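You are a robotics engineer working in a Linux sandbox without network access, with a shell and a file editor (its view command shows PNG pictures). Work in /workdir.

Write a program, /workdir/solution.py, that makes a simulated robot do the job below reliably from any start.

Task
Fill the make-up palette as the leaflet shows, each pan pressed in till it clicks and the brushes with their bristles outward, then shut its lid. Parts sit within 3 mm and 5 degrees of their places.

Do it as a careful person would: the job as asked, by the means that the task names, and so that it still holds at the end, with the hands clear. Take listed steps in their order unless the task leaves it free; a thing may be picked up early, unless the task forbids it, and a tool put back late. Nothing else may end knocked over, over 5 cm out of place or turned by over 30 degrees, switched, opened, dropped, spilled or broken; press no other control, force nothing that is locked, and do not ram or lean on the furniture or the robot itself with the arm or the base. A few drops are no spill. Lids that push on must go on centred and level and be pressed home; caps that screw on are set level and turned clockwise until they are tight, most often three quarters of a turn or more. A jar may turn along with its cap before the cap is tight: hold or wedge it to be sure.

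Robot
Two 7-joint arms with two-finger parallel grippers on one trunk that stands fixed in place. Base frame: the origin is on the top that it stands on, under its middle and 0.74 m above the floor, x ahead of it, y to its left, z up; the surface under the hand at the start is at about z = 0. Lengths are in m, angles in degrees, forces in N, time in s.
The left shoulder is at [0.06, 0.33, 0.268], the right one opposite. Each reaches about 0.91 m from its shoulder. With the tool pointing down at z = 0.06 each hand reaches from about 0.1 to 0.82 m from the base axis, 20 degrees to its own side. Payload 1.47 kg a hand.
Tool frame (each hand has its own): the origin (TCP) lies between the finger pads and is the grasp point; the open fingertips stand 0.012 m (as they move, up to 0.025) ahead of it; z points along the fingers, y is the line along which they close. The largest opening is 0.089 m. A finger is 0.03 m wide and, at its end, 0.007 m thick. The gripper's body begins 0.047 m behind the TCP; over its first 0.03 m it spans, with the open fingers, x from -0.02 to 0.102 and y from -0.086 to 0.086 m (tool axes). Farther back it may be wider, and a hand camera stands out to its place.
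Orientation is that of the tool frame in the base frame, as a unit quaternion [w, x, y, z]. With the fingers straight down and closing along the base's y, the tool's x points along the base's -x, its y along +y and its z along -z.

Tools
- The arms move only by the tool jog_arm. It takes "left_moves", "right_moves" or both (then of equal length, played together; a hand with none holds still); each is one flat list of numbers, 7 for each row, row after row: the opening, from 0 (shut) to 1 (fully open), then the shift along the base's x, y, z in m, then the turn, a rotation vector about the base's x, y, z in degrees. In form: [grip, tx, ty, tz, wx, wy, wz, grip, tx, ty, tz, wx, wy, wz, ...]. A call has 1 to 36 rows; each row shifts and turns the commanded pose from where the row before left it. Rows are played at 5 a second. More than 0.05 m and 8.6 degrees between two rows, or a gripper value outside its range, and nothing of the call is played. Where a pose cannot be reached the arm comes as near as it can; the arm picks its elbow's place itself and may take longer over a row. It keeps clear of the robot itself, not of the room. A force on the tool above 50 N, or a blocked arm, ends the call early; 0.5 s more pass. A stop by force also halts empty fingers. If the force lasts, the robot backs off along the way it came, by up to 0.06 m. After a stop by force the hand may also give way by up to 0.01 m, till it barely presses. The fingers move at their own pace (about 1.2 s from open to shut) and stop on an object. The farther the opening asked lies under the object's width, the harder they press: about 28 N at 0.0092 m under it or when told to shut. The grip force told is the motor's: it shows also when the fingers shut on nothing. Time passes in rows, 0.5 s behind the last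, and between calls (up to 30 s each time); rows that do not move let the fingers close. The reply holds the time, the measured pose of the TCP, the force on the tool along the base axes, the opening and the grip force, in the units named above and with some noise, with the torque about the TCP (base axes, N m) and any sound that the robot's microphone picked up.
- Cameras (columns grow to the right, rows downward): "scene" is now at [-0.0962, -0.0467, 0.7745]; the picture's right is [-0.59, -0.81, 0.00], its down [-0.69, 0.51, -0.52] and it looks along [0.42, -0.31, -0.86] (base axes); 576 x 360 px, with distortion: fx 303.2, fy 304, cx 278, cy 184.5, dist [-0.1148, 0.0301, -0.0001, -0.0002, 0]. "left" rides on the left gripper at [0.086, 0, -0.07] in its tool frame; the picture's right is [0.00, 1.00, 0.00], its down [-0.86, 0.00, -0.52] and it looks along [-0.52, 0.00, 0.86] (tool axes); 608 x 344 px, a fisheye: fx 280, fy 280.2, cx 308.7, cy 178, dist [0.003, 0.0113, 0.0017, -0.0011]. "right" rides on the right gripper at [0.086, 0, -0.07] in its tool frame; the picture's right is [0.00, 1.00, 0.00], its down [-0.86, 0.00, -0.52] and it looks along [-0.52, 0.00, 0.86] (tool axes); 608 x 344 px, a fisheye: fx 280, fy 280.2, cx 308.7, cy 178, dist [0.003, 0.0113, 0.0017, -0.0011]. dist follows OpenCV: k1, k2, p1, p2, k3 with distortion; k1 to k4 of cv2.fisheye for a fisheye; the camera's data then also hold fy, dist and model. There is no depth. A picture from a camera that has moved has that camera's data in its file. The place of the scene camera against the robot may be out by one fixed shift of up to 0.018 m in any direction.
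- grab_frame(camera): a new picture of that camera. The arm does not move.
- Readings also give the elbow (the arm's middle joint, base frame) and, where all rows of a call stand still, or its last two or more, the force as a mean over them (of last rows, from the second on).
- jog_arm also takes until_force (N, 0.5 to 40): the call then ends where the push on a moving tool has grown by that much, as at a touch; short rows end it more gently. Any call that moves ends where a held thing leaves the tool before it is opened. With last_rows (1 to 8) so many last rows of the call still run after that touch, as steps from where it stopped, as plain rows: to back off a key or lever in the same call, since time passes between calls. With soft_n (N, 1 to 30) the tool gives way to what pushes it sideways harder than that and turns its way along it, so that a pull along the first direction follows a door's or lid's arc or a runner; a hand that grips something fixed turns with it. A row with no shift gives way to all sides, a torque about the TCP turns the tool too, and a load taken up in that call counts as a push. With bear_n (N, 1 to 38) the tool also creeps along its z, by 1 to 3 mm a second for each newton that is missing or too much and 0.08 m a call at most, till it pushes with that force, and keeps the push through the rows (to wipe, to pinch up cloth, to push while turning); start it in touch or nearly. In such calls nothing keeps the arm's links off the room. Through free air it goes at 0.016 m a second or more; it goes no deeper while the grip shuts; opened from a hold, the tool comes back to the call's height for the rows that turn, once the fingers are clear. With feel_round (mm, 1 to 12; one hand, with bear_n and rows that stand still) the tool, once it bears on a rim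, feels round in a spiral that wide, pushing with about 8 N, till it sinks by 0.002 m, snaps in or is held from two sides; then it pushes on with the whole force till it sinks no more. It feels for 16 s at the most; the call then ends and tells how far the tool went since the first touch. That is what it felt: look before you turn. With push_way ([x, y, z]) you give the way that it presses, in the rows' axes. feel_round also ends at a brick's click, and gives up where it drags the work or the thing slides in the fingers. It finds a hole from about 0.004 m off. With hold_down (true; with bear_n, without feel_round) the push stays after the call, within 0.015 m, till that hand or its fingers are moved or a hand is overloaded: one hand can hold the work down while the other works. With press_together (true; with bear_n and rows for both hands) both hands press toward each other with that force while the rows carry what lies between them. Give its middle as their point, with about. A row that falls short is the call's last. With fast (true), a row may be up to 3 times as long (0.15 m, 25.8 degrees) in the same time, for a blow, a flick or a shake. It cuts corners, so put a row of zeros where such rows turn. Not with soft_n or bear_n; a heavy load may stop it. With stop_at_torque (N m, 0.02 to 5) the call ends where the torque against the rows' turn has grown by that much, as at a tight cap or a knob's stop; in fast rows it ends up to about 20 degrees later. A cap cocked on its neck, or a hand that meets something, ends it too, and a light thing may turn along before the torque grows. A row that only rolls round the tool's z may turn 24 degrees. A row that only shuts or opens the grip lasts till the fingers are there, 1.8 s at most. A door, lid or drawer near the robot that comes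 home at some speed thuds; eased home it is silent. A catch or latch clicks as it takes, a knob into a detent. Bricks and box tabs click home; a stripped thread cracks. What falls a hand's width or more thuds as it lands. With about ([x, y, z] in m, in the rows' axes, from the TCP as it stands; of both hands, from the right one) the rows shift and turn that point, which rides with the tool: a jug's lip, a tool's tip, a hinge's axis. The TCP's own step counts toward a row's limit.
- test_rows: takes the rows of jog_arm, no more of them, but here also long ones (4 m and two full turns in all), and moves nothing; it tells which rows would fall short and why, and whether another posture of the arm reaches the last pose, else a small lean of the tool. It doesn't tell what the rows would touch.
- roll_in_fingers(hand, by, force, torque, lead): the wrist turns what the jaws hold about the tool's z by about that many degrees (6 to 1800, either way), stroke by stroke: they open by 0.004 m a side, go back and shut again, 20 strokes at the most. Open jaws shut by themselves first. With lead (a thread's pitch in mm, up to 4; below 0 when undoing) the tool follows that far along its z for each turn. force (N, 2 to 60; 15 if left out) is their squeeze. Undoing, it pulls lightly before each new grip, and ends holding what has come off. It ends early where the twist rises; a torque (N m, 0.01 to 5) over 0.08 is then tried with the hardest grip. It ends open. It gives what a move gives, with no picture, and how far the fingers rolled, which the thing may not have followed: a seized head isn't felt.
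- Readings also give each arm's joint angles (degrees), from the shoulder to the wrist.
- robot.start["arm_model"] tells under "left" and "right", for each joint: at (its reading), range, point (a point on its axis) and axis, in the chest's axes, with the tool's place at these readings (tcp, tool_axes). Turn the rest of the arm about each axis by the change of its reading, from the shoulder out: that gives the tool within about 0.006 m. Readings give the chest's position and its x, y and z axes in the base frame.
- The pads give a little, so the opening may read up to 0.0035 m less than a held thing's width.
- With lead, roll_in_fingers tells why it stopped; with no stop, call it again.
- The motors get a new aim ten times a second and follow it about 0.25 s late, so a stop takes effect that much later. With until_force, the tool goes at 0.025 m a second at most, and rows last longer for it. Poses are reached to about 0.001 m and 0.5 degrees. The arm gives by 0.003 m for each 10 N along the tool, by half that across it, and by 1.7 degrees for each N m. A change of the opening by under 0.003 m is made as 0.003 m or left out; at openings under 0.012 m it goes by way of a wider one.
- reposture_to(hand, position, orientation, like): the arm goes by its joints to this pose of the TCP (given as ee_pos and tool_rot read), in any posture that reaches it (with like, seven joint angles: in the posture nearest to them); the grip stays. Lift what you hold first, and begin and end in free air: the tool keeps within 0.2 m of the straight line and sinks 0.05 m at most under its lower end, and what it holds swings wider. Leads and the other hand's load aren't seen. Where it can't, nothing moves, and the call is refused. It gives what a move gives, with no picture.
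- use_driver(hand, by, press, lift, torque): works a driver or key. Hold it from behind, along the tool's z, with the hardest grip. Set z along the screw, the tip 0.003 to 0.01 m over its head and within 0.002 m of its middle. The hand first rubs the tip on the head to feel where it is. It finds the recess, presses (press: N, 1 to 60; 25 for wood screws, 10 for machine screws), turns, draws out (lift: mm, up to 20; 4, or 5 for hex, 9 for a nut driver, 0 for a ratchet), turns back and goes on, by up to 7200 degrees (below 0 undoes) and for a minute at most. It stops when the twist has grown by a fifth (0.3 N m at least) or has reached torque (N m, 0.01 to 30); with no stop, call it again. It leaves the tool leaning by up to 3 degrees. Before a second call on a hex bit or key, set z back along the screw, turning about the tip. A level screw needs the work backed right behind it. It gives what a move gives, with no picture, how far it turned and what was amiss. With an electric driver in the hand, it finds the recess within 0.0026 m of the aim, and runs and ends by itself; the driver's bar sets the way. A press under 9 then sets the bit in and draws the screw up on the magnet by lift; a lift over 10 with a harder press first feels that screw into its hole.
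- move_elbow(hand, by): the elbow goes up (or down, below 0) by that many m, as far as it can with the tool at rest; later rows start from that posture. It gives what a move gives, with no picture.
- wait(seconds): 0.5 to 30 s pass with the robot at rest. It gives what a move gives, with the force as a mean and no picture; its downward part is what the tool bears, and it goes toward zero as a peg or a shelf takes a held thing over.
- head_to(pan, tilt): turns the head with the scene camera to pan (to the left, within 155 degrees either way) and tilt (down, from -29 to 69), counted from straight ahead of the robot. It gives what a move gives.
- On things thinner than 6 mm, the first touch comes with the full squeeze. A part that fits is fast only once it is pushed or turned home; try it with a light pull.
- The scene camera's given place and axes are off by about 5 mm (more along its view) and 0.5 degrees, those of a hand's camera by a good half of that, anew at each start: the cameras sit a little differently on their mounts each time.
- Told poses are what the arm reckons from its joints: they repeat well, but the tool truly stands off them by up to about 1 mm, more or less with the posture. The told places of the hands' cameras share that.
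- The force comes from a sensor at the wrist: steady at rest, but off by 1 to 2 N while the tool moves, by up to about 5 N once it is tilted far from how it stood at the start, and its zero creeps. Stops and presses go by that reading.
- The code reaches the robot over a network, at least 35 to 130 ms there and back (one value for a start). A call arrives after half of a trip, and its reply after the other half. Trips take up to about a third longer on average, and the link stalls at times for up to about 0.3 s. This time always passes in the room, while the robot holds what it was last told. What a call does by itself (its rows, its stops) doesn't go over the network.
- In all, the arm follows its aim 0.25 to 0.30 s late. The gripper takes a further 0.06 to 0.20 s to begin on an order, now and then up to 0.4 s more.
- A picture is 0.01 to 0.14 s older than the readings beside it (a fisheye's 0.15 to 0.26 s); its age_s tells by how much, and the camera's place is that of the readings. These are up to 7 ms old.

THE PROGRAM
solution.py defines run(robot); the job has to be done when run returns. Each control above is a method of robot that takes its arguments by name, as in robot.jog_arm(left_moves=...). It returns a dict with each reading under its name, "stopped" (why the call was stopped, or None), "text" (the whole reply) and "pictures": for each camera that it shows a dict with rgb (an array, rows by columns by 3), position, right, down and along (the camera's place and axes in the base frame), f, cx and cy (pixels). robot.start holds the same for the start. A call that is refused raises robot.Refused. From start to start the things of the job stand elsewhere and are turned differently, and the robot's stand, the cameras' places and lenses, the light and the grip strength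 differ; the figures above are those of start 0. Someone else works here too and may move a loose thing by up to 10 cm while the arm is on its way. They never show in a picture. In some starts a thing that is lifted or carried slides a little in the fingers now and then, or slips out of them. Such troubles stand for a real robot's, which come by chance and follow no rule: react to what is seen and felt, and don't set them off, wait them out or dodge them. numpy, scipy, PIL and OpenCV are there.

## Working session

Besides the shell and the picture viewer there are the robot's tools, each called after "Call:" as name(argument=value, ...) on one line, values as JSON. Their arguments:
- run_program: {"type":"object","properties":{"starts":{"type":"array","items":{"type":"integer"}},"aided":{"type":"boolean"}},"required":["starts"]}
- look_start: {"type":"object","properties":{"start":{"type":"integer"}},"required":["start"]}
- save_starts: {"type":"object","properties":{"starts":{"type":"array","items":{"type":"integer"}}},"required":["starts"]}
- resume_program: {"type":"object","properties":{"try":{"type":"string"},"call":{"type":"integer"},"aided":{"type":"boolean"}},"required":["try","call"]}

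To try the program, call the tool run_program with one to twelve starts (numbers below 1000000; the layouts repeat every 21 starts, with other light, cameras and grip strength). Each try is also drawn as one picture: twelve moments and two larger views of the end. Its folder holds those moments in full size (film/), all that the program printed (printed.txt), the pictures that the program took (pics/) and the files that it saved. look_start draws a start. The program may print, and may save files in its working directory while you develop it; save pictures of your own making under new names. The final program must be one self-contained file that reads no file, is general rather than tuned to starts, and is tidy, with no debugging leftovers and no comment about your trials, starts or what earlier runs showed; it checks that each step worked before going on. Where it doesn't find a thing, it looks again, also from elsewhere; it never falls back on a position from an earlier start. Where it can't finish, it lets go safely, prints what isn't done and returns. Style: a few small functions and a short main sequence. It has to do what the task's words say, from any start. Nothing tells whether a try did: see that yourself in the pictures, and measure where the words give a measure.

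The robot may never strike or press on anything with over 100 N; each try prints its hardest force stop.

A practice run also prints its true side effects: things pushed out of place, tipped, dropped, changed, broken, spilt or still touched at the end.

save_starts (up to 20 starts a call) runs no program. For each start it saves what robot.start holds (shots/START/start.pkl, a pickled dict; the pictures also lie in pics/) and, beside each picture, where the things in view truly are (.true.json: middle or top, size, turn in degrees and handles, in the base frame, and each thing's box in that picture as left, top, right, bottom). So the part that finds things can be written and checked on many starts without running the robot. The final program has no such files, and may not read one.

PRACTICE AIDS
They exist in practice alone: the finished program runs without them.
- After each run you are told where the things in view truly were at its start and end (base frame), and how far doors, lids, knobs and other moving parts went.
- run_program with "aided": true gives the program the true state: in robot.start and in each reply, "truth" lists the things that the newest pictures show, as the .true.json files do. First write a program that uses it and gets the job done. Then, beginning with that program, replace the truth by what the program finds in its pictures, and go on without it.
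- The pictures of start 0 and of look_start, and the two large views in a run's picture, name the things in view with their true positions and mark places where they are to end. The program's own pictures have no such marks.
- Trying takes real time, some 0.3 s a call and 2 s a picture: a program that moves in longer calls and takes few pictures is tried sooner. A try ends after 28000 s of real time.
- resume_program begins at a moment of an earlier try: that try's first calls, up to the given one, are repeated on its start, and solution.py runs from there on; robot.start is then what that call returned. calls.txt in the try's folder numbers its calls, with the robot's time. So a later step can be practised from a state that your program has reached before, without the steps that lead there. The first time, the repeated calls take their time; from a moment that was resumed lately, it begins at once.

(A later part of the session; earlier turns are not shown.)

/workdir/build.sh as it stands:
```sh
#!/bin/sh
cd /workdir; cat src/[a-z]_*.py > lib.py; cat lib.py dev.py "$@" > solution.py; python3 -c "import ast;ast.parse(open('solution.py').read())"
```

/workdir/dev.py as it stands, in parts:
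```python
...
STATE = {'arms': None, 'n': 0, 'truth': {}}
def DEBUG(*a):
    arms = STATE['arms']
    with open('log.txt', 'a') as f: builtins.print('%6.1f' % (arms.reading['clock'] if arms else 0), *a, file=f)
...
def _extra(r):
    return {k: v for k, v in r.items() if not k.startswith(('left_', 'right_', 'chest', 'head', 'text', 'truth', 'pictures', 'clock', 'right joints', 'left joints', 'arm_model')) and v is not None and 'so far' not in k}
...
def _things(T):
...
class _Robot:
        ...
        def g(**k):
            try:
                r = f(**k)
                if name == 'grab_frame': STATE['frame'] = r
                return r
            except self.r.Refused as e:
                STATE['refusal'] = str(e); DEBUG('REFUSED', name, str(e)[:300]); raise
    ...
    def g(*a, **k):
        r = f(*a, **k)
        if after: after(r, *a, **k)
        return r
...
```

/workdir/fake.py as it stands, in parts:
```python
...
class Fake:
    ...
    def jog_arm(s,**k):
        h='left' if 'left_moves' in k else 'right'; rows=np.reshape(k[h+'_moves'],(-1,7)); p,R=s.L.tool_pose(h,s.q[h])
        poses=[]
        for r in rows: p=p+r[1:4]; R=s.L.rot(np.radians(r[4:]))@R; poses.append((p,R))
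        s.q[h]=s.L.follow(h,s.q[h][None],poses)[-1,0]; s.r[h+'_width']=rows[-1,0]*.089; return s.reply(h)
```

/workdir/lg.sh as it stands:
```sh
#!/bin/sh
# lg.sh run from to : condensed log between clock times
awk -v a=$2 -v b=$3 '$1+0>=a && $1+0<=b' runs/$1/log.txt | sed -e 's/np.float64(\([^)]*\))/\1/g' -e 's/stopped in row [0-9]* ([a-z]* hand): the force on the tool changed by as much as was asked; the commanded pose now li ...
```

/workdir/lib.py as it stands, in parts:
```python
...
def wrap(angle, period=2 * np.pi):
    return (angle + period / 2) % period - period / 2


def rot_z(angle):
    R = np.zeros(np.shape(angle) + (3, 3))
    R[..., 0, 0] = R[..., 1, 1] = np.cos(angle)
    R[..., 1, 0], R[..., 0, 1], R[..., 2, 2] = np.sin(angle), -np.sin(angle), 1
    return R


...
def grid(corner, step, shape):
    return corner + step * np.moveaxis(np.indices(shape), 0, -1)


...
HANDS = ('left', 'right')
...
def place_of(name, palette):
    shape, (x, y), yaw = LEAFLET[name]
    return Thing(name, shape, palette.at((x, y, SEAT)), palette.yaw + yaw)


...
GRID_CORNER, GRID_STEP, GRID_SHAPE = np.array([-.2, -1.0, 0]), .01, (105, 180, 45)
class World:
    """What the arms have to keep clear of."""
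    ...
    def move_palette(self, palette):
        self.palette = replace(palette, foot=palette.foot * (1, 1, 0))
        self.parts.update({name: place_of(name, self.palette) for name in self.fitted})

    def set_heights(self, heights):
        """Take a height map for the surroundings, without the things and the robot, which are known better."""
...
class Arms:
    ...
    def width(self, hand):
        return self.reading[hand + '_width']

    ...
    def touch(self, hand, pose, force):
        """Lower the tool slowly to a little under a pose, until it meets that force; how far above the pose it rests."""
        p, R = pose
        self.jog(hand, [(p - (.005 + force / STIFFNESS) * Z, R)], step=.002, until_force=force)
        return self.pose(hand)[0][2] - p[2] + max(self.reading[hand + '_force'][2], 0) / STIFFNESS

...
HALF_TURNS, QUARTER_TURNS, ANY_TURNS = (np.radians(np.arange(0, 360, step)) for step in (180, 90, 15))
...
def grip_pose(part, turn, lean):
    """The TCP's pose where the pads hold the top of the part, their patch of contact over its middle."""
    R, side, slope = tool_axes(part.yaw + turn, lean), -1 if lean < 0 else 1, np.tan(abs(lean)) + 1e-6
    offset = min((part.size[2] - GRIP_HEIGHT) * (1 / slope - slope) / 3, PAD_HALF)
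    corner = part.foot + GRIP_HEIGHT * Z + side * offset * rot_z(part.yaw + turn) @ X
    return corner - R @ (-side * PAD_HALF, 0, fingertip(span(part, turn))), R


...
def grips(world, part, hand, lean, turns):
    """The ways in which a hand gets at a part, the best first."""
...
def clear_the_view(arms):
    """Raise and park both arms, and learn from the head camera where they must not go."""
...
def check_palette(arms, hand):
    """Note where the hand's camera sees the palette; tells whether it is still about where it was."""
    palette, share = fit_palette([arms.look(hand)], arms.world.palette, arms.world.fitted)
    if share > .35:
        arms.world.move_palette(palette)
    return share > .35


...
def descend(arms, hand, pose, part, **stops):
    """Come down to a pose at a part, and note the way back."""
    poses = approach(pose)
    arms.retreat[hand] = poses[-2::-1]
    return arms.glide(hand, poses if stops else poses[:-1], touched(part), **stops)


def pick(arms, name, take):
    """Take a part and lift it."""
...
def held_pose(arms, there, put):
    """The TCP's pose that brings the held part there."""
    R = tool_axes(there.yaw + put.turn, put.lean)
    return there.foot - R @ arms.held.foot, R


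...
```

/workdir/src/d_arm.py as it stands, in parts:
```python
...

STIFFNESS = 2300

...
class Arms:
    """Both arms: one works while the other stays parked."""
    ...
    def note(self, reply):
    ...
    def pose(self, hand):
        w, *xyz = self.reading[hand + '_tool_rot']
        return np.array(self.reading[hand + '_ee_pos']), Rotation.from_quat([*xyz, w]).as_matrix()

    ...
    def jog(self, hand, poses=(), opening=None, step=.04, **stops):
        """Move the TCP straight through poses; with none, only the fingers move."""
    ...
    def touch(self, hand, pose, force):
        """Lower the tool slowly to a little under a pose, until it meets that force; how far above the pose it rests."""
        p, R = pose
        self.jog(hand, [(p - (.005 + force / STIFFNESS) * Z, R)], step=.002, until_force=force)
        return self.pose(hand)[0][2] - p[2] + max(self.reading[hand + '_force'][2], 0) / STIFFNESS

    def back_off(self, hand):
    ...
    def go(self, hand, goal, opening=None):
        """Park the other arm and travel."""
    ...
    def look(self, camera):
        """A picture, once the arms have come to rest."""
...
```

```bash
cd /workdir && python3 - <<'EOF'
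def sub(path, old, new):
    s=open(path).read(); assert s.count(old)==1, (path, old[:60], s.count(old)); open(path,'w').write(s.replace(old,new))
sub('src/d_arm.py','''        self.jog(hand, [(p - (.005 + force / STIFFNESS) * Z, R)], step=.002, until_force=force)
        return self.pose(hand)[0][2] - p[2] + max(self.reading[hand + '_force'][2], 0) / STIFFNESS
''','''        self.jog(hand, [(p - (.004 + force / STIFFNESS) * Z, R)], step=.002, until_force=force)
        return self.pose(hand)[0][2] - p[2]
''')
sub('src/d_arm.py','STIFFNESS = 2300','STIFFNESS = 1400')
EOF
cat > x_feel.py <<'EOF'

def _run(robot):
    world = World(); arms = Arms(robot, world); clear_the_view(arms)
    T = STATE['all']; world.palette = T['palette']; world.parts = {n: t for n, t in T.items() if n != 'palette'}
    gx, gy = np.moveaxis(grid(GRID_CORNER, GRID_STEP, GRID_SHAPE)[:, :, 0, :2], -1, 0)
    world.set_heights(np.where((gx > .55) | (gy > .05), .27, 0)); world.wall -= .015
    h = 'right'
    G = [(g.cost, n, g) for n, t in world.parts.items() if t.shape == 'square' for g in grips(world, t, h, 0, QUARTER_TURNS)[:1]]
    _, name, take = min(G, key=lambda g: g[0]); pick(arms, name, take)
    put = grips(world, place_of('cocoa', world.palette), h, 0, HALF_TURNS)[0]
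    arms.go(h, put.posture); arms.look(h); world.move_palette(STATE['truth']['palette']); check_palette(arms, h)
    place = place_of('cocoa', world.palette); p, R = held_pose(arms, place, put); A = rot_z(place.yaw)
    descend(arms, h, (p, R), place)
    def rows(moves, **k):
        r = arms.note(robot.jog_arm(right_moves=[float(v) for m in moves for v in (0, *m, 0, 0, 0)], **k)); return r
    def state(tag, ref, base):
        r = arms.reading; F = np.array(r.get(h + '_mean force') or r[h + '_force']) - base[0]; M = np.array(r[h + '_moment']) - base[1]
        DEBUG('X', tag, 'at', np.round((arms.pose(h)[0] - ref) @ A * 1e3, 1), 'F', np.round(F @ A, 1), 'M', np.round(M @ A, 2), 'T %.1f' % (r['clock'] - base[2]), str(_extra(r) or '')[:330])
    def above(xy):
        arms.jog(h, [(np.r_[arms.pose(h)[0][:2], p[2] + .012], R), (np.r_[xy[:2], p[2] + .008], R)]); arms.note(robot.wait(seconds=.5))
        return np.array(arms.reading[h + '_mean force']), np.array(arms.reading[h + '_moment']), arms.reading['clock']
    def spiral(radius, n=24):
        t = np.linspace(0, 1, n + 1); P = np.c_[radius * t * np.cos(4 * np.pi * t), radius * t * np.sin(4 * np.pi * t), 0 * t]
        return [np.zeros(3)] * 3 + list(np.diff(P, axis=0)) + [-P[-1]]
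    base = above(p); rows([np.zeros(3)] * 5, bear_n=10, feel_round=5); state('first feel', p, base)
    ref = np.r_[arms.pose(h)[0][:2], p[2]]
    for strategy in ('bear', 'feel', 'spiral', 'soft'):
        for off in ((1.7, 0), (0, -1.7), (-2.7, 0), (1.8, 1.8), (0, 3.5)):
            base = above(ref + A @ (*off, 0) * 1e-3); state('-- %s %s' % (strategy, off), ref, base)
            if strategy == 'bear': rows([np.zeros(3)] * 10, bear_n=7)
            if strategy == 'feel': rows([np.zeros(3)] * 5, bear_n=10, feel_round=5)
            if strategy == 'spiral': rows(spiral(.003), bear_n=4)
            if strategy == 'soft': rows([np.zeros(3)] * 15, bear_n=10, soft_n=1)
            state('   ', ref, base)
            if strategy != 'bear':
                arms.jog(h, [(np.r_[arms.pose(h)[0][:2], p[2] + .012], R), (p + .075 * Z, R)]); old = place.foot
                check_palette(arms, h); place = place_of('cocoa', world.palette); ref = ref + place.foot - old; t = STATE['truth'][name]
                DEBUG('X    drag', np.round((place.foot - old) @ A * 1e3, 1), 'in hand', np.round((t.foot - arms.pose(h)[0]) @ A * 1e3), [x['tilt'] for x in STATE['frame']['truth'] if x['name'].startswith(name)])
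                arms.jog(h, [(p + .012 * Z, R)])
EOF
./build.sh x_feel.py
```

```text
(no output)
```

Call:
run_program(starts=[4,5,0], aided=true)

```text
start 4: the program ran to its end; ended at 322 s after 159 calls; force stops 0; side effects: palette gilt is still touched; picture: runs/028_start4/film.png
truly, at the start (base frame, m): make-up palette middle [0.26, -0.377, 0.007], turned -85.0 degrees; pink eye brush middle [0.424, -0.273, 0.005], turned -109.0 degrees; white eye brush middle [0.437, -0.588, 0.005], turned 53.0 degrees; champagne eye shadow pan middle [0.129, -0.604, 0.006], turned 16.0 degrees; gilt eye shadow pan middle [0.218, -0.067, 0.006], turned 85.0 degrees; copper eye shadow pan middle [0.27, -0.571, 0.006], turned 175.0 degrees; cocoa eye shadow pan middle [0.155, -0.078, 0.006], turned -91.0 degrees; plum eye shadow pan middle [-0.011, -0.228, 0.006], turned 47.0 degrees; frost eye shadow pan middle [0.238, -0.64, 0.006], turned 121.0 degrees; slate eye shadow pan middle [0.314, -0.122, 0.006], turned -59.0 degrees; moss eye shadow pan middle [0.142, -0.455, 0.006], turned -179.0 degrees; lagoon eye shadow pan middle [0.498, -0.668, 0.006], turned -148.0 degrees; navy eye shadow pan middle [0.201, -0.135, 0.006], turned 30.0 degrees; petal blush pan middle [0.425, -0.432, 0.006], turned 112.0 degrees; poppy blush pan middle [0.053, -0.088, 0.006], turned -79.0 degrees; header card middle [0.401, 0.075, 0.104], turned -90.0 degrees
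truly, at the end (base frame, m): make-up palette middle [0.312, -0.369, 0.007], turned -83.0 degrees; pink eye brush middle [0.424, -0.273, 0.005], turned -109.0 degrees; white eye brush middle [0.437, -0.588, 0.005], turned 53.0 degrees; gilt eye shadow pan middle [0.3, -0.384, 0.031], turned 5.0 degrees; copper eye shadow pan middle [0.27, -0.571, 0.006], turned 175.0 degrees; cocoa eye shadow pan middle [0.155, -0.078, 0.006], turned -91.0 degrees; plum eye shadow pan middle [-0.011, -0.228, 0.006], turned 47.0 degrees; frost eye shadow pan middle [0.238, -0.64, 0.006], turned 121.0 degrees; slate eye shadow pan middle [0.314, -0.122, 0.006], turned -59.0 degrees; moss eye shadow pan middle [0.142, -0.455, 0.006], turned -179.0 degrees; lagoon eye shadow pan middle [0.498, -0.668, 0.006], turned -148.0 degrees; navy eye shadow pan middle [0.201, -0.135, 0.006], turned 30.0 degrees; petal blush pan middle [0.427, -0.432, 0.006], turned 113.0 degrees; poppy blush pan middle [0.053, -0.088, 0.006], turned -79.0 degrees; make-up palette lid middle [0.441, -0.353, 0.052], turned to 140.0 degrees (shut 0.0, open 140.0); leaflet middle [0.593, -0.378, 0.133], turned -91.0 degrees
truly, parts that move: make-up palette lid turns from 0 (shut) to 140 (open) degrees: 140 at the start, 140 to 140 on the way, 140 at the end
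0 mishaps; 
real 652 clock 322.1 pics 23

start 5: the program ran to its end; ended at 312 s after 159 calls; force stops 0; side effects: palette lagoon is still touched; picture: runs/028_start5/film.png
truly, at the start (base frame, m): make-up palette middle [0.265, -0.439, 0.007], turned -105.0 degrees; pink eye brush middle [0.315, -0.081, 0.005], turned 24.0 degrees; white eye brush middle [0.086, -0.561, 0.005], turned -87.0 degrees; champagne eye shadow pan middle [0.259, -0.749, 0.006], turned -128.0 degrees; gilt eye shadow pan middle [0.298, -0.269, 0.006], turned 109.0 degrees; copper eye shadow pan middle [0.024, -0.633, 0.006], turned -53.0 degrees; cocoa eye shadow pan middle [0.483, -0.11, 0.006], turned -156.0 degrees; plum eye shadow pan middle [0.146, -0.26, 0.006], turned 85.0 degrees; frost eye shadow pan middle [0.398, -0.654, 0.006], turned 170.0 degrees; slate eye shadow pan middle [0.207, -0.212, 0.006], turned -158.0 degrees; moss eye shadow pan middle [-0.005, -0.515, 0.006], turned -12.0 degrees; lagoon eye shadow pan middle [0.34, -0.62, 0.006], turned -109.0 degrees; navy eye shadow pan middle [0.111, -0.078, 0.006], turned 89.0 degrees; petal blush pan middle [0.095, -0.687, 0.006], turned 109.0 degrees; poppy blush pan middle [0.327, -0.182, 0.006], turned 110.0 degrees; header card middle [0.401, 0.075, 0.104], turned -90.0 degrees
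truly, at the end (base frame, m): make-up palette middle [0.291, -0.451, 0.007], turned -106.0 degrees; pink eye brush middle [0.315, -0.081, 0.005], turned 24.0 degrees; white eye brush middle [0.086, -0.561, 0.005], turned -87.0 degrees; champagne eye shadow pan middle [0.259, -0.749, 0.006], turned -128.0 degrees; gilt eye shadow pan middle [0.298, -0.269, 0.006], turned 109.0 degrees; copper eye shadow pan middle [0.024, -0.633, 0.006], turned -53.0 degrees; cocoa eye shadow pan middle [0.483, -0.11, 0.006], turned -156.0 degrees; plum eye shadow pan middle [0.146, -0.26, 0.006], turned 85.0 degrees; frost eye shadow pan middle [0.398, -0.654, 0.006], turned 170.0 degrees; slate eye shadow pan middle [0.207, -0.212, 0.006], turned -158.0 degrees; moss eye shadow pan middle [-0.005, -0.515, 0.006], turned -12.0 degrees; lagoon eye shadow pan middle [0.3, -0.46, 0.033], turned -105.0 degrees; navy eye shadow pan middle [0.111, -0.078, 0.006], turned 89.0 degrees; poppy blush pan middle [0.327, -0.182, 0.006], turned 110.0 degrees; make-up palette lid middle [0.417, -0.486, 0.052], turned to 140.0 degrees (shut 0.0, open 140.0); leaflet middle [0.62, -0.373, 0.133], turned -93.0 degrees
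truly, parts that move: make-up palette lid turns from 0 (shut) to 140 (open) degrees: 140 at the start, 140 to 140 on the way, 140 at the end
0 mishaps; 
real 642 clock 311.6 pics 23

start 0: the program ran to its end; ended at 43 s after 29 calls; force stops 0; side effects: none; picture: runs/028_start0/film.png
truly, at the start (base frame, m): make-up palette middle [0.279, -0.269, 0.007], turned -84.0 degrees; pink eye brush middle [0.391, -0.011, 0.005], turned -121.0 degrees; white eye brush middle [0.328, -0.606, 0.005], turned 36.0 degrees; champagne eye shadow pan middle [0.342, -0.495, 0.006], turned 13.0 degrees; gilt eye shadow pan middle [0.041, -0.136, 0.006], turned -178.0 degrees; copper eye shadow pan middle [0.161, -0.374, 0.006], turned -166.0 degrees; cocoa eye shadow pan middle [0.168, 0.064, 0.006], turned 139.0 degrees; plum eye shadow pan middle [0.283, 0.048, 0.006], turned 149.0 degrees; frost eye shadow pan middle [0.05, -0.451, 0.006], turned -108.0 degrees; slate eye shadow pan middle [0.389, -0.102, 0.006], turned 6.0 degrees; moss eye shadow pan middle [0.41, -0.532, 0.006], turned -177.0 degrees; lagoon eye shadow pan middle [0.22, -0.524, 0.006], turned 28.0 degrees; navy eye shadow pan middle [0.11, -0.191, 0.006], turned 138.0 degrees; petal blush pan middle [0.141, -0.597, 0.006], turned -133.0 degrees; poppy blush pan middle [0.144, -0.003, 0.006], turned -153.0 degrees; header card middle [0.401, 0.175, 0.104], turned -90.0 degrees
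truly, at the end (base frame, m): make-up palette middle [0.279, -0.269, 0.007], turned -84.0 degrees; pink eye brush middle [0.391, -0.011, 0.005], turned -121.0 degrees; white eye brush middle [0.328, -0.606, 0.005], turned 36.0 degrees; champagne eye shadow pan middle [0.342, -0.495, 0.006], turned 13.0 degrees; gilt eye shadow pan middle [0.041, -0.136, 0.006], turned -178.0 degrees; copper eye shadow pan middle [0.161, -0.374, 0.006], turned -166.0 degrees; cocoa eye shadow pan middle [0.168, 0.064, 0.006], turned 139.0 degrees; plum eye shadow pan middle [0.283, 0.048, 0.006], turned 149.0 degrees; frost eye shadow pan middle [0.05, -0.451, 0.006], turned -108.0 degrees; slate eye shadow pan middle [0.389, -0.102, 0.006], turned 6.0 degrees; moss eye shadow pan middle [0.434, -0.481, 0.006], turned -165.0 degrees; lagoon eye shadow pan middle [0.22, -0.524, 0.006], turned 28.0 degrees; navy eye shadow pan middle [0.11, -0.191, 0.006], turned 138.0 degrees; poppy blush pan middle [0.144, -0.003, 0.006], turned -153.0 degrees; make-up palette lid middle [0.408, -0.256, 0.052], turned to 140.0 degrees (shut 0.0, open 140.0); leaflet middle [0.607, -0.265, 0.133], turned -86.0 degrees
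truly, parts that move: make-up palette lid turns from 0 (shut) to 140 (open) degrees: 140 at the start, 140 to 140 on the way, 140 at the end
Traceback (most recent call last):
  File "solution.py", line 1499, in run
    _run(robot)
    ~~~~^^^^^^^
  File "solution.py", line 1512, in _run
    _, name, take = min(G, key=lambda g: g[0]); pick(arms, name, take)
                                                ~~~~^^^^^^^^^^^^^^^^^^
  File "solution.py", line 1172, in pick
    raise Failed(f'the fingers did not get hold of {name}')
<run_path>.Failed: the fingers did not get hold of moss

0 mishaps; 
real 58 clock 43.0 pics 6
```

```bash
cd /workdir; for r in 028_start4 028_start5; do grep " X " runs/$r/log.txt | sed -e 's/^ *[0-9.]* X//' -e 's/  */ /g' -e 's/ F \[[-0. ]*\] M \[[-0. ]*\] T 0.0//' | awk '/^ --/{printf "\n%s %s%s", $2,$3,$4; next} {printf " |%s", $0}' | cut -c1-330; echo; done; ./lg.sh 028_start0 30 44 200
```

```text
 | first feel at [-0.6 -6. -0.4] F [-0.1 -0.1 7.7] M [-0.09 -0. 0. ] T 17.4 {'the right tool went since the first touch': [-0.0073, 0.0005, -0.0045]}
bear (1.7,0) | at [ 0.4 -1.7 -0.2] F [-0.9 -1.6 5.4] M [-0.08 -0.07 -0.04] T 2.7 
bear (0,-1.7) | at [ 0.3 -1.3 -0.4] F [-0.5 -0.7 5.3] M [-0.03 -0.02 -0.01] T 2.6 
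bear (-2.7,0) | at [-2.7 -0.2 4.7] F [-0.5 -2.1 6.3] M [-0.08 0.11 0. ] T 2.7 
bear (1.8,1.8) | at [1.6 1.7 3.2] F [-0.6 -1.7 5.8] M [-0.07 0.06 0.01] T 2.6 
bear (0,3.5) | at [0.4 4.2 4.5] F [-0.6 -1.6 6. ] M [ 0.07 -0.04 0.01] T 2.6 
feel (1.7,0) | at [-3.3 2.1 -0.9] F [-0.4 -0.6 7.7] M [ 0.04 -0.09 0. ] T 17.7 {'the right tool went since the first touch': [0.0028, 0.0047, -0.0004]} | drag [-2. -2.5 0. ] in hand [ 1. 0. -30.] [0]
feel (0,-1.7) | at [-4.3 2.9 3.4] F [-0. -0.6 7.8] M [-0.07 -0.02 -0.03] T 17.4 {'the right tool went since the first touch': [0.0036, 0.0045, -0.0006]} | drag [0. 0. 0.] in hand [ 2. -0. -29.] [1]
feel (-2.7,0) | at [-7. 5.8 3.2] F [ 0.2 -0.4 7.8] M [-0.05 0.03 -0.03] T 17.4 {'the right tool went since the first touch': [0.0035, 0.0047, 0.0]} | drag [0. 0. 0.] in hand [ 2. 1. -29.] [1]
feel (1.8,1.8) | at [-2.3 6.7 2.1] F [ 0.3 -0.8 8.1] M [-0.05 0.01 -0.06] T 17.4 {'the right tool went since the first touch': [0.0027, 0.0044, -0.0014]} | drag [0. 0. 0.] in hand [ 2. 0. -28.] [0]
feel (0,3.5) | at [-5.1 3.7 0.8] F [ 0.2 -0.3 7.8] M [0.02 0.05 0.02] T 17.5 {'the right tool went since the first touch': [-0.0013, 0.0052, -0.0013]} | drag [0. 0. 0.] in hand [ 2. 0. -26.] [0]
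spiral (1.7,0) | at [1.9 2.2 0.7] F [0.5 0.2 2.8] M [ 0.08 -0.01 0.01] T 6.2  | drag [0. 0. 0.] in hand [ 1. 0. -27.] [0]
spiral (0,-1.7) | at [ 0.1 -0.9 0.8] F [-0.3 0.7 2.8] M [-0. -0.03 -0.01] T 6.3  | drag [0. 0. 0.] in hand [ 1. -0. -26.] [0]
spiral (-2.7,0) | at [-2.6 1.3 0.8] F [-0.7 1. 3. ] M [ 0.03 -0. -0.03] T 6.2  | drag [0. 0. 0.] in hand [ 2. 0. -27.] [0]
spiral (1.8,1.8) | at [2.2 3.2 0.9] F [0.1 1. 2.9] M [ 0.04 -0.01 -0.01] T 6.2  | drag [0. 0. 0.] in hand [ 2. 0. -26.] [0]
spiral (0,3.5) | at [-0.5 5. 0.5] F [0.8 0.9 2.2] M [0.01 0.08 0. ] T 6.2  | drag [0. 0. 0.] in hand [ 2. -0. -27.] [0]
soft (1.7,0) | at [2.7 0.9 0.4] F [-0.5 -0.7 8.8] M [-0.01 -0.01 0. ] T 3.7  | drag [0. 0. 0.] in hand [ 1. 0. -27.] [0]
soft (0,-1.7) | at [0.2 0.2 0.6] F [ 0.2 -0.6 8.4] M [0.02 0.01 0.02] T 3.6  | drag [0. 0. 0.] in hand [ 2. 0. -26.] [1]
soft (-2.7,0) | at [-2.9 1. 0.4] F [-0.3 -0.5 8.5] M [-0.05 -0.02 0. ] T 3.7  | drag [0. 0. 0.] in hand [ 2. 0. -26.] [0]
soft (1.8,1.8) | at [2.5 3.5 0.4] F [-0. -0.5 8.4] M [ 0.07 -0.08 0.03] T 3.7  | drag [0. 0. 0.] in hand [ 2. 0. -27.] [1]
soft (0,3.5) | at [-0.3 4.7 0.2] F [-0.7 -0.3 8. ] M [-0.07 -0. -0.01] T 3.6  | drag [0. 0. 0.] in hand [ 2. -0. -26.] [0]

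 | first feel at [ 3.9 -4.5 -0.9] F [ 0.1 -0. 7.6] M [ 0. -0.11 0. ] T 17.3 {'the right tool went since the first touch': [-0.007, -0.0021, -0.0046]}
bear (1.7,0) | at [ 0.3 -1.9 -0.9] F [-0.3 -1.6 5.7] M [0.09 0.11 0.05] T 2.6 
bear (0,-1.7) | at [-0.2 -1.9 -0.9] F [-0.1 -2. 5.9] M [0.04 0.13 0. ] T 2.7 
bear (-2.7,0) | at [-1.9 0.2 3.3] F [ 1. -1.1 6.6] M [0.02 0.06 0.04] T 2.6 
bear (1.8,1.8) | at [1.5 1.9 3.6] F [ 0.5 -1.4 6.8] M [-0. 0.08 0.01] T 2.6 
bear (0,3.5) | at [-0.2 3.3 3.8] F [-1.4 -1.8 7.1] M [0.06 0.11 0.04] T 2.6 
feel (1.7,0) | at [ 6.5 0.4 -1.4] F [-0.2 -0.2 7.6] M [-0.11 0.03 -0.01] T 17.2 {'the right tool went since the first touch': [-0.0002, -0.0049, -0.0038]} | drag [-0.1 -0.5 0. ] in hand [ -0. -1. -30.] [0]
feel (0,-1.7) | at [-6. 0. 2.3] F [ 0. -0.6 8. ] M [-0.02 -0.07 0. ] T 17.4 {'the right tool went since the first touch': [0.0019, 0.0049, -0.0016]} | drag [0. 0. 0.] in hand [ -1. -0. -28.] [0]
feel (-2.7,0) | at [-8.1 2.3 0.3] F [-0.1 -0.4 8.2] M [0.03 0.04 0.04] T 17.4 {'the right tool went since the first touch': [0.0026, 0.005, -0.0017]} | drag [0. 0. 0.] in hand [ -1. 0. -27.] [1]
feel (1.8,1.8) | at [ 0.5 -2.3 -1.1] F [ 0. -0.1 7.8] M [-0.15 0. 0.03] T 17.5 {'the right tool went since the first touch': [-0.0045, 0.0023, -0.0015]} | drag [0. 0. 0.] in hand [ -0. -0. -25.] [0]
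feel (0,3.5) | at [-6. 5.2 -1.3] F [ 0.6 -0.5 7.8] M [-0.11 0.07 0.01] T 17.8 {'the right tool went since the first touch': [0.0022, 0.005, 0.0]} | drag [0. 0. 0.] in hand [ -0. -0. -25.] [0]
spiral (1.7,0) | at [ 0.8 1.1 -1.4] F [-0.1 1.5 1.9] M [-0.02 0.13 -0.03] T 6.2  | drag [0. 0. 0.] in hand [ 0. -0. -25.] [0]
spiral (0,-1.7) | at [-0.3 0.5 -1.2] F [-0.1 1. 2.6] M [0.07 0.04 0. ] T 6.2  | drag [0. 0. 0.] in hand [ -1. -0. -25.] [0]
spiral (-2.7,0) | at [-3.1 1.8 -1.2] F [-0.3 1. 2.7] M [0.03 0.03 0. ] T 6.2  | drag [0. 0. 0.] in hand [ -0. -0. -25.] [0]
spiral (1.8,1.8) | at [ 1.1 3.2 -1.4] F [-0.5 1.3 2.6] M [ 0.01 0.04 -0.03] T 6.2  | drag [0. 0. 0.] in hand [ -0. -0. -25.] [0]
spiral (0,3.5) | at [-0.4 4.8 -1.2] F [-0.3 1.2 3. ] M [ 0.06 0.13 -0.04] T 6.2  | drag [0. 0. 0.] in hand [ -0. 0. -25.] [0]
soft (1.7,0) | at [ 0.6 0.9 -1.3] F [-0.1 -0.9 8.7] M [ 0.07 -0.02 -0.02] T 3.5  | drag [0. 0. 0.] in hand [ 0. 0. -25.] [0]
soft (0,-1.7) | at [-0. -1.2 -1.4] F [ 0.2 -0.8 9.1] M [-0.06 -0.15 0.03] T 3.6  | drag [0. 0. 0.] in hand [ -1. -0. -25.] [0]
soft (-2.7,0) | at [-2.2 1.5 -1.2] F [-0.2 0.1 8. ] M [ 0.04 0.07 -0.06] T 3.6  | drag [0. 0. 0.] in hand [ 0. -0. -24.] [1]
soft (1.8,1.8) | at [ 2.1 4. -1.3] F [-0. -0.3 8.6] M [-0.05 -0.11 0.03] T 3.6  | drag [0. 0. 0.] in hand [ 0. -1. -25.] [0]
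soft (0,3.5) | at [ 0.3 4.7 -1.3] F [ 0. -0.3 7.9] M [0.04 0.07 0.03] T 3.5  | drag [0. 0. 0.] in hand [ -1. -0. -25.] [0]

 31.4 hop right [-16, -14, 0, 93, 1, 71, 144] [ 0.536 -0.461 0.576] dev 0 T 2.6 True w 0.0384 
 33.1 hop right [-30, -8, 0, 44, 0, 51, 147] [ 0.41 -0.532 0.165] dev 2 T 1.7 True w 0.0384 
 34.2 hop right [-30, -1, 0, 39, 0, 41, 147] [ 0.41 -0.532 0.105] dev 2 T 1.1 True w 0.0384 
 35.4 look 6 sight right
 35.4 sight moss [ 0.4087 -0.5343 0. ] err [-1.3 -2.3 0. ] -0.0
 39.4 jog right 5 None {uf: 6} p [0.4088, -0.5342, 0.0301] off [ 0.1 0.1 -0.4] F [0.2, 0.0, 0.0] w 0.0384 
 41.6 jog right 0 0 {} p [0.4088, -0.5342, 0.0302] off F [0.1, 0.1, 0.0] w 0.0 
 43.0 jog right 0 0.038 {} p [0.4088, -0.5342, 0.0301] off F [0.2, 0.0, 0.1] w 0.0379 
 43.0 Traceback (most recent call last):
```

```bash
cd /workdir
cat > x_slip.py <<'EOF'

GRIP_HEIGHT = .0015
def _run(robot):
    world = World(); arms = Arms(robot, world); clear_the_view(arms)
    T = STATE['all']; world.palette = T['palette']; world.parts = {n: t for n, t in T.items() if n != 'palette'}
    gx, gy = np.moveaxis(grid(GRID_CORNER, GRID_STEP, GRID_SHAPE)[:, :, 0, :2], -1, 0)
    world.set_heights(np.where((gx > .55) | (gy > world.wall + .75), .27, 0)); world.wall -= .015
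    World.room = lambda self, c, r, skip, f=World.room: f(self, c, r, skip) + (0, .003, 0, 0)
    G = [(g.cost, n, g) for n, t in world.parts.items() if t.shape == 'square' for h in HANDS for g in grips(world, t, h, 0, QUARTER_TURNS)[:1]]
    G = sorted(G, key=lambda g: g[0]); h = G[0][2].hand; G = [g for g in G if g[2].hand == h][:3]
    def truth(name):
        STATE['frame'] = r = robot.grab_frame(camera=h); return _things(r['truth']).get(name), [x for x in r['truth'] if x['name'].startswith(name + ' eye')]
    for _, name, take in G:
        arms.go(h, take.posture, .04); part = world.parts[name]
        for k in range(4):
            t, raw = truth(name)
            if t is None or raw[0]['tilt'] > 5: DEBUG('X gone', raw); break
            part = replace(t, yaw=part.yaw + wrap(t.yaw - part.yaw, np.pi / 2)); p, R = grip_pose(part, take.turn, 0)
            arms.jog(h, [(p + .03 * Z, R), (p, R)], opening=.04); arms.jog(h, opening=0); z0 = arms.pose(h)[0][2]; out = []
            if arms.width(h) > .02:
                for way in ([(p + .07 * Z, R)], [(p + .07 * Z + .05 * Y, R), (p + .07 * Z - .05 * Y, R)] * 2 + [(p + .07 * Z, R)], [(p + .07 * Z + .05 * Y, R), (p + .07 * Z - .05 * Y, R)] * 2 + [(p + .07 * Z, R)]):
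                    arms.jog(h, way); t, raw = truth(name)
                    out.append('DROP %s' % (raw and (raw[0]['centre'], raw[0]['tilt'])) if arms.width(h) < .01 else '%d/%d' % (round((t.foot[2] - arms.pose(h)[0][2] + z0) * 1e3), raw[0]['tilt']))
                    if arms.width(h) < .01: break
                else: arms.jog(h, [(p + .015 * Z, R)]); arms.touch(h, (p, R), 3)
            DEBUG('X', name, out); arms.jog(h, opening=.04); arms.jog(h, [(p + .075 * Z, R)])
EOF
./build.sh x_slip.py
```

```text
(no output)
```

Call:
run_program(starts=[1,2,3,6,7], aided=true)

```text
start 1: the program ran to its end; ended at 106 s after 81 calls; force stops 0; side effects: none; picture: runs/029_start1/film.png
truly, at the start (base frame, m): make-up palette middle [0.278, -0.069, 0.007], turned -108.0 degrees; pink eye brush middle [0.233, 0.129, 0.005], turned 169.0 degrees; white eye brush middle [0.273, -0.375, 0.005], turned 6.0 degrees; champagne eye shadow pan middle [0.173, -0.247, 0.006], turned -168.0 degrees; gilt eye shadow pan middle [0.221, 0.218, 0.006], turned -13.0 degrees; copper eye shadow pan middle [0.442, -0.268, 0.006], turned -40.0 degrees; cocoa eye shadow pan middle [0.049, 0.195, 0.006], turned -109.0 degrees; plum eye shadow pan middle [0.3, 0.231, 0.006], turned -43.0 degrees; frost eye shadow pan middle [0.042, -0.244, 0.006], turned 26.0 degrees; slate eye shadow pan middle [0.402, 0.13, 0.006], turned 61.0 degrees; moss eye shadow pan middle [0.388, -0.241, 0.006], turned -4.0 degrees; lagoon eye shadow pan middle [0.319, -0.449, 0.006], turned 176.0 degrees; navy eye shadow pan middle [0.114, 0.171, 0.006], turned 15.0 degrees; petal blush pan middle [0.278, -0.258, 0.006], turned 158.0 degrees; poppy blush pan middle [0.089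, -0.035, 0.006], turned -8.0 degrees; header card middle [0.401, 0.375, 0.104], turned -90.0 degrees
truly, at the end (base frame, m): make-up palette middle [0.278, -0.069, 0.007], turned -108.0 degrees; pink eye brush middle [0.233, 0.129, 0.005], turned 169.0 degrees; white eye brush middle [0.273, -0.375, 0.005], turned 6.0 degrees; champagne eye shadow pan middle [0.173, -0.247, 0.006], turned -168.0 degrees; gilt eye shadow pan middle [0.221, 0.218, 0.006], turned -13.0 degrees; copper eye shadow pan middle [0.442, -0.268, 0.006], turned -40.0 degrees; cocoa eye shadow pan middle [0.049, 0.195, 0.006], turned -109.0 degrees; plum eye shadow pan middle [0.3, 0.231, 0.006], turned -43.0 degrees; frost eye shadow pan middle [0.042, -0.244, 0.006], turned 26.0 degrees; slate eye shadow pan middle [0.405, 0.129, 0.006], turned 61.0 degrees; moss eye shadow pan middle [0.388, -0.241, 0.006], turned -4.0 degrees; lagoon eye shadow pan middle [0.319, -0.449, 0.006], turned 176.0 degrees; navy eye shadow pan middle [0.114, 0.171, 0.006], turned 15.0 degrees; petal blush pan middle [0.278, -0.258, 0.006], turned 158.0 degrees; poppy blush pan middle [0.089, -0.035, 0.006], turned -8.0 degrees; leaflet middle [0.554, -0.003, 0.133], turned -88.0 degrees
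truly, parts that move: make-up palette lid turns from 0 (shut) to 140 (open) degrees: 140 at the start, 140 to 140 on the way, 140 at the end
Traceback (most recent call last):
  File "solution.py", line 1499, in run
    _run(robot)
    ~~~~^^^^^^^
  File "solution.py", line 1517, in _run
    arms.go(h, take.posture, .04); part = world.parts[name]
    ~~~~~~~^^^^^^^^^^^^^^^^^^^^^^
  File "solution.py", line 533, in go
    self.travel(hand, goal)
    ~~~~~~~~~~~^^^^^^^^^^^^
  File "solution.py", line 522, in travel
    raise Failed(f'the {hand} arm found no way')
<run_path>.Failed: the right arm found no way

0 mishaps; 
real 198 clock 105.4 pics 5

start 2: the program ran to its end; ended at 224 s after 184 calls; force stops 8, the hardest at 50 N; side effects: none; picture: runs/029_start2/film.png
truly, at the start (base frame, m): make-up palette middle [0.251, -0.084, 0.007], turned -88.0 degrees; pink eye brush middle [0.352, 0.128, 0.005], turned 170.0 degrees; white eye brush middle [0.283, -0.338, 0.005], turned 107.0 degrees; champagne eye shadow pan middle [0.451, -0.416, 0.006], turned -34.0 degrees; gilt eye shadow pan middle [0.014, 0.127, 0.006], turned 166.0 degrees; copper eye shadow pan middle [0.082, -0.202, 0.006], turned 39.0 degrees; cocoa eye shadow pan middle [0.126, 0.251, 0.006], turned -32.0 degrees; plum eye shadow pan middle [0.138, 0.096, 0.006], turned 62.0 degrees; frost eye shadow pan middle [0.402, -0.23, 0.006], turned -9.0 degrees; slate eye shadow pan middle [0.061, -0.111, 0.006], turned 0.0 degrees; moss eye shadow pan middle [0.293, -0.433, 0.006], turned 9.0 degrees; lagoon eye shadow pan middle [0.382, -0.398, 0.006], turned 95.0 degrees; navy eye shadow pan middle [0.508, 0.093, 0.006], turned 155.0 degrees; petal blush pan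 middle [0.186, -0.379, 0.006], turned 114.0 degrees; poppy blush pan middle [0.308, 0.222, 0.006], turned 25.0 degrees; make-up palette lid middle [0.381, -0.08, 0.052], turned to 140.0 degrees (shut 0.0, open 140.0)
truly, at the end (base frame, m): make-up palette middle [0.251, -0.084, 0.007], turned -88.0 degrees; pink eye brush middle [0.352, 0.128, 0.005], turned 170.0 degrees; white eye brush middle [0.283, -0.338, 0.005], turned 107.0 degrees; champagne eye shadow pan middle [0.451, -0.416, 0.006], turned -34.0 degrees; gilt eye shadow pan middle [0.013, 0.126, 0.006], turned 166.0 degrees; copper eye shadow pan middle [0.082, -0.202, 0.006], turned 39.0 degrees; cocoa eye shadow pan middle [0.126, 0.251, 0.006], turned -32.0 degrees; plum eye shadow pan middle [0.139, 0.098, 0.006], turned 62.0 degrees; frost eye shadow pan middle [0.402, -0.23, 0.006], turned -9.0 degrees; slate eye shadow pan middle [0.061, -0.111, 0.006], turned 0.0 degrees; moss eye shadow pan middle [0.293, -0.433, 0.006], turned 9.0 degrees; lagoon eye shadow pan middle [0.385, -0.399, 0.006], turned 95.0 degrees; navy eye shadow pan middle [0.508, 0.093, 0.006], turned 155.0 degrees; petal blush pan middle [0.186, -0.379, 0.006], turned 114.0 degrees; poppy blush pan middle [0.308, 0.222, 0.006], turned 25.0 degrees; leaflet middle [0.601, -0.184, 0.133], turned -94.0 degrees
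truly, parts that move: make-up palette lid turns from 0 (shut) to 140 (open) degrees: 140 at the start, 140 to 140 on the way, 140 at the end
0 mishaps; 
real 451 clock 224.0 pics 5

start 3: the program ran to its end; ended at 150 s after 124 calls; force stops 0; side effects: none; picture: runs/029_start3/film.png
truly, at the start (base frame, m): make-up palette middle [0.254, -0.156, 0.007], turned -93.0 degrees; pink eye brush middle [0.001, 0.172, 0.005], turned 28.0 degrees; white eye brush middle [0.147, -0.199, 0.005], turned 78.0 degrees; champagne eye shadow pan middle [0.36, -0.331, 0.006], turned 103.0 degrees; gilt eye shadow pan middle [0.213, 0.117, 0.006], turned -1.0 degrees; copper eye shadow pan middle [0.403, -0.423, 0.006], turned 62.0 degrees; cocoa eye shadow pan middle [0.373, 0.048, 0.006], turned 155.0 degrees; plum eye shadow pan middle [0.268, 0.116, 0.006], turned 147.0 degrees; frost eye shadow pan middle [0.271, -0.394, 0.006], turned 98.0 degrees; slate eye shadow pan middle [0.157, 0.054, 0.006], turned 137.0 degrees; moss eye shadow pan middle [0.156, -0.395, 0.006], turned 164.0 degrees; lagoon eye shadow pan middle [0.198, -0.338, 0.006], turned -175.0 degrees; navy eye shadow pan middle [0.271, 0.006, 0.006], turned 37.0 degrees; petal blush pan middle [0.316, -0.504, 0.006], turned 165.0 degrees; poppy blush pan middle [0.1, -0.023, 0.006], turned -175.0 degrees; make-up palette lid middle [0.384, -0.164, 0.052], turned to 140.0 degrees (shut 0.0, open 140.0)
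truly, at the end (base frame, m): make-up palette middle [0.254, -0.156, 0.007], turned -93.0 degrees; pink eye brush middle [0.001, 0.172, 0.005], turned 28.0 degrees; white eye brush middle [0.147, -0.199, 0.005], turned 78.0 degrees; champagne eye shadow pan middle [0.36, -0.331, 0.006], turned 103.0 degrees; gilt eye shadow pan middle [0.213, 0.117, 0.006], turned -1.0 degrees; copper eye shadow pan middle [0.403, -0.423, 0.006], turned 62.0 degrees; cocoa eye shadow pan middle [0.371, 0.044, 0.006], turned 155.0 degrees; plum eye shadow pan middle [0.268, 0.116, 0.006], turned 147.0 degrees; frost eye shadow pan middle [0.271, -0.394, 0.006], turned 98.0 degrees; slate eye shadow pan middle [0.157, 0.054, 0.006], turned 137.0 degrees; moss eye shadow pan middle [0.156, -0.395, 0.006], turned 164.0 degrees; lagoon eye shadow pan middle [0.198, -0.338, 0.006], turned -175.0 degrees; navy eye shadow pan middle [0.269, -0.001, 0.006], turned 37.0 degrees; petal blush pan middle [0.316, -0.504, 0.006], turned 165.0 degrees; poppy blush pan middle [0.1, -0.023, 0.006], turned -175.0 degrees; make-up palette lid middle [0.384, -0.164, 0.052], turned to 140.0 degrees (shut 0.0, open 140.0)
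truly, parts that move: make-up palette lid turns from 0 (shut) to 140 (open) degrees: 140 at the start, 140 to 140 on the way, 140 at the end
Traceback (most recent call last):
  File "solution.py", line 1499, in run
    _run(robot)
    ~~~~^^^^^^^
  File "solution.py", line 1526, in _run
    out.append('DROP %s' % (raw and (raw[0]['centre'], raw[0]['tilt'])) if arms.width(h) < .01 else '%d/%d' % (round((t.foot[2] - arms.pose(h)[0][2] + z0) * 1e3), raw[0]['tilt']))
               ~~~~~~~~~~^~~~~~~~~~~~~~~~~~~~~~~~~~~~~~~~~~~~~~~~~~~~~~
TypeError: not all arguments converted during string formatting

0 mishaps; 
real 296 clock 150.3 pics 5

start 6: the program ran to its end; ended at 179 s after 142 calls; force stops 1, the hardest at 50 N; side effects: none; picture: runs/029_start6/film.png
truly, at the start (base frame, m): make-up palette middle [0.282, -0.297, 0.007], turned -92.0 degrees; pink eye brush middle [0.173, -0.017, 0.005], turned 162.0 degrees; white eye brush middle [0.398, -0.385, 0.005], turned -114.0 degrees; champagne eye shadow pan middle [0.418, -0.57, 0.006], turned 25.0 degrees; gilt eye shadow pan middle [0.358, -0.134, 0.006], turned -135.0 degrees; copper eye shadow pan middle [0.406, -0.48, 0.006], turned 50.0 degrees; cocoa eye shadow pan middle [0.16, -0.123, 0.006], turned -126.0 degrees; plum eye shadow pan middle [0.117, -0.191, 0.006], turned -47.0 degrees; frost eye shadow pan middle [0.21, -0.524, 0.006], turned 70.0 degrees; slate eye shadow pan middle [0.312, 0.003, 0.006], turned 12.0 degrees; moss eye shadow pan middle [0.123, -0.46, 0.006], turned -22.0 degrees; lagoon eye shadow pan middle [0.216, -0.606, 0.006], turned -126.0 degrees; navy eye shadow pan middle [0.411, -0.004, 0.006], turned 128.0 degrees; petal blush pan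 middle [0.049, -0.484, 0.006], turned -132.0 degrees; poppy blush pan middle [0.329, -0.058, 0.006], turned 109.0 degrees; header card middle [0.401, 0.175, 0.104], turned -90.0 degrees
truly, at the end (base frame, m): make-up palette middle [0.295, -0.276, 0.007], turned -100.0 degrees; pink eye brush middle [0.173, -0.017, 0.005], turned 162.0 degrees; white eye brush middle [0.399, -0.384, 0.005], turned -113.0 degrees; champagne eye shadow pan middle [0.418, -0.57, 0.006], turned 25.0 degrees; gilt eye shadow pan middle [0.443, -0.166, 0.006], turned -132.0 degrees; copper eye shadow pan middle [0.406, -0.479, 0.006], turned 50.0 degrees; cocoa eye shadow pan middle [0.16, -0.123, 0.006], turned -126.0 degrees; plum eye shadow pan middle [0.117, -0.191, 0.006], turned -47.0 degrees; slate eye shadow pan middle [0.312, 0.003, 0.006], turned 12.0 degrees; moss eye shadow pan middle [0.123, -0.46, 0.006], turned -22.0 degrees; navy eye shadow pan middle [0.409, -0.005, 0.006], turned 128.0 degrees; petal blush pan middle [0.049, -0.484, 0.006], turned -132.0 degrees; poppy blush pan middle [0.329, -0.058, 0.006], turned 109.0 degrees; make-up palette lid middle [0.422, -0.299, 0.053], turned to 138.2 degrees (shut 0.0, open 140.0); leaflet middle [0.597, -0.299, 0.133], turned -99.0 degrees; stepped side panel middle [0.294, 0.135, 0.058], turned -90.0 degrees
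truly, parts that move: make-up palette lid turns from 0 (shut) to 140 (open) degrees: 140 at the start, 138.2 to 140 on the way, 138.2 at the end
Traceback (most recent call last):
  File "solution.py", line 1499, in run
    _run(robot)
    ~~~~^^^^^^^
  File "solution.py", line 1526, in _run
    out.append('DROP %s' % (raw and (raw[0]['centre'], raw[0]['tilt'])) if arms.width(h) < .01 else '%d/%d' % (round((t.foot[2] - arms.pose(h)[0][2] + z0) * 1e3), raw[0]['tilt']))
               ~~~~~~~~~~^~~~~~~~~~~~~~~~~~~~~~~~~~~~~~~~~~~~~~~~~~~~~~
TypeError: not all arguments converted during string formatting

0 mishaps; 
real 350 clock 179.4 pics 5

start 7: the program ran to its end; ended at 65 s after 49 calls; force stops 0; side effects: none; picture: runs/029_start7/film.png
truly, at the start (base frame, m): make-up palette middle [0.271, -0.073, 0.007], turned -87.0 degrees; pink eye brush middle [0.384, 0.188, 0.005], turned -63.0 degrees; white eye brush middle [0.209, -0.323, 0.005], turned 112.0 degrees; champagne eye shadow pan middle [0.107, -0.109, 0.006], turned -20.0 degrees; gilt eye shadow pan middle [0.13, 0.031, 0.006], turned 131.0 degrees; copper eye shadow pan middle [0.488, -0.367, 0.006], turned 15.0 degrees; cocoa eye shadow pan middle [0.022, 0.086, 0.006], turned -27.0 degrees; plum eye shadow pan middle [0.378, 0.099, 0.006], turned 56.0 degrees; frost eye shadow pan middle [0.301, -0.267, 0.006], turned -161.0 degrees; slate eye shadow pan middle [0.157, 0.129, 0.006], turned 92.0 degrees; moss eye shadow pan middle [0.255, -0.407, 0.006], turned 145.0 degrees; lagoon eye shadow pan middle [0.366, -0.297, 0.006], turned -146.0 degrees; navy eye shadow pan middle [0.304, 0.155, 0.006], turned -28.0 degrees; petal blush pan middle [0.138, -0.175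, 0.006], turned -172.0 degrees; poppy blush pan middle [0.054, 0.163, 0.006], turned -106.0 degrees; header card middle [0.401, 0.375, 0.104], turned -90.0 degrees
truly, at the end (base frame, m): make-up palette middle [0.271, -0.073, 0.007], turned -87.0 degrees; pink eye brush middle [0.384, 0.188, 0.005], turned -63.0 degrees; white eye brush middle [0.209, -0.323, 0.005], turned 112.0 degrees; champagne eye shadow pan middle [0.107, -0.109, 0.006], turned -20.0 degrees; gilt eye shadow pan middle [0.13, 0.031, 0.006], turned 131.0 degrees; copper eye shadow pan middle [0.488, -0.367, 0.006], turned 15.0 degrees; cocoa eye shadow pan middle [0.022, 0.086, 0.006], turned -27.0 degrees; plum eye shadow pan middle [0.379, 0.13, 0.006], turned 56.0 degrees; frost eye shadow pan middle [0.301, -0.267, 0.006], turned -161.0 degrees; slate eye shadow pan middle [0.157, 0.129, 0.006], turned 92.0 degrees; moss eye shadow pan middle [0.255, -0.407, 0.006], turned 145.0 degrees; lagoon eye shadow pan middle [0.366, -0.297, 0.006], turned -146.0 degrees; navy eye shadow pan middle [0.304, 0.155, 0.006], turned -28.0 degrees; petal blush pan middle [0.138, -0.175, 0.006], turned -172.0 degrees; poppy blush pan middle [0.054, 0.163, 0.006], turned -106.0 degrees; make-up palette lid middle [0.401, -0.065, 0.052], turned to 140.0 degrees (shut 0.0, open 140.0)
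truly, parts that move: make-up palette lid turns from 0 (shut) to 140 (open) degrees: 140 at the start, 140 to 140 on the way, 140 at the end
Traceback (most recent call last):
  File "solution.py", line 1499, in run
    _run(robot)
    ~~~~^^^^^^^
  File "solution.py", line 1526, in _run
    out.append('DROP %s' % (raw and (raw[0]['centre'], raw[0]['tilt'])) if arms.width(h) < .01 else '%d/%d' % (round((t.foot[2] - arms.pose(h)[0][2] + z0) * 1e3), raw[0]['tilt']))
               ~~~~~~~~~~^~~~~~~~~~~~~~~~~~~~~~~~~~~~~~~~~~~~~~~~~~~~~~
TypeError: not all arguments converted during string formatting

0 mishaps; 
real 116 clock 64.5 pics 5
```

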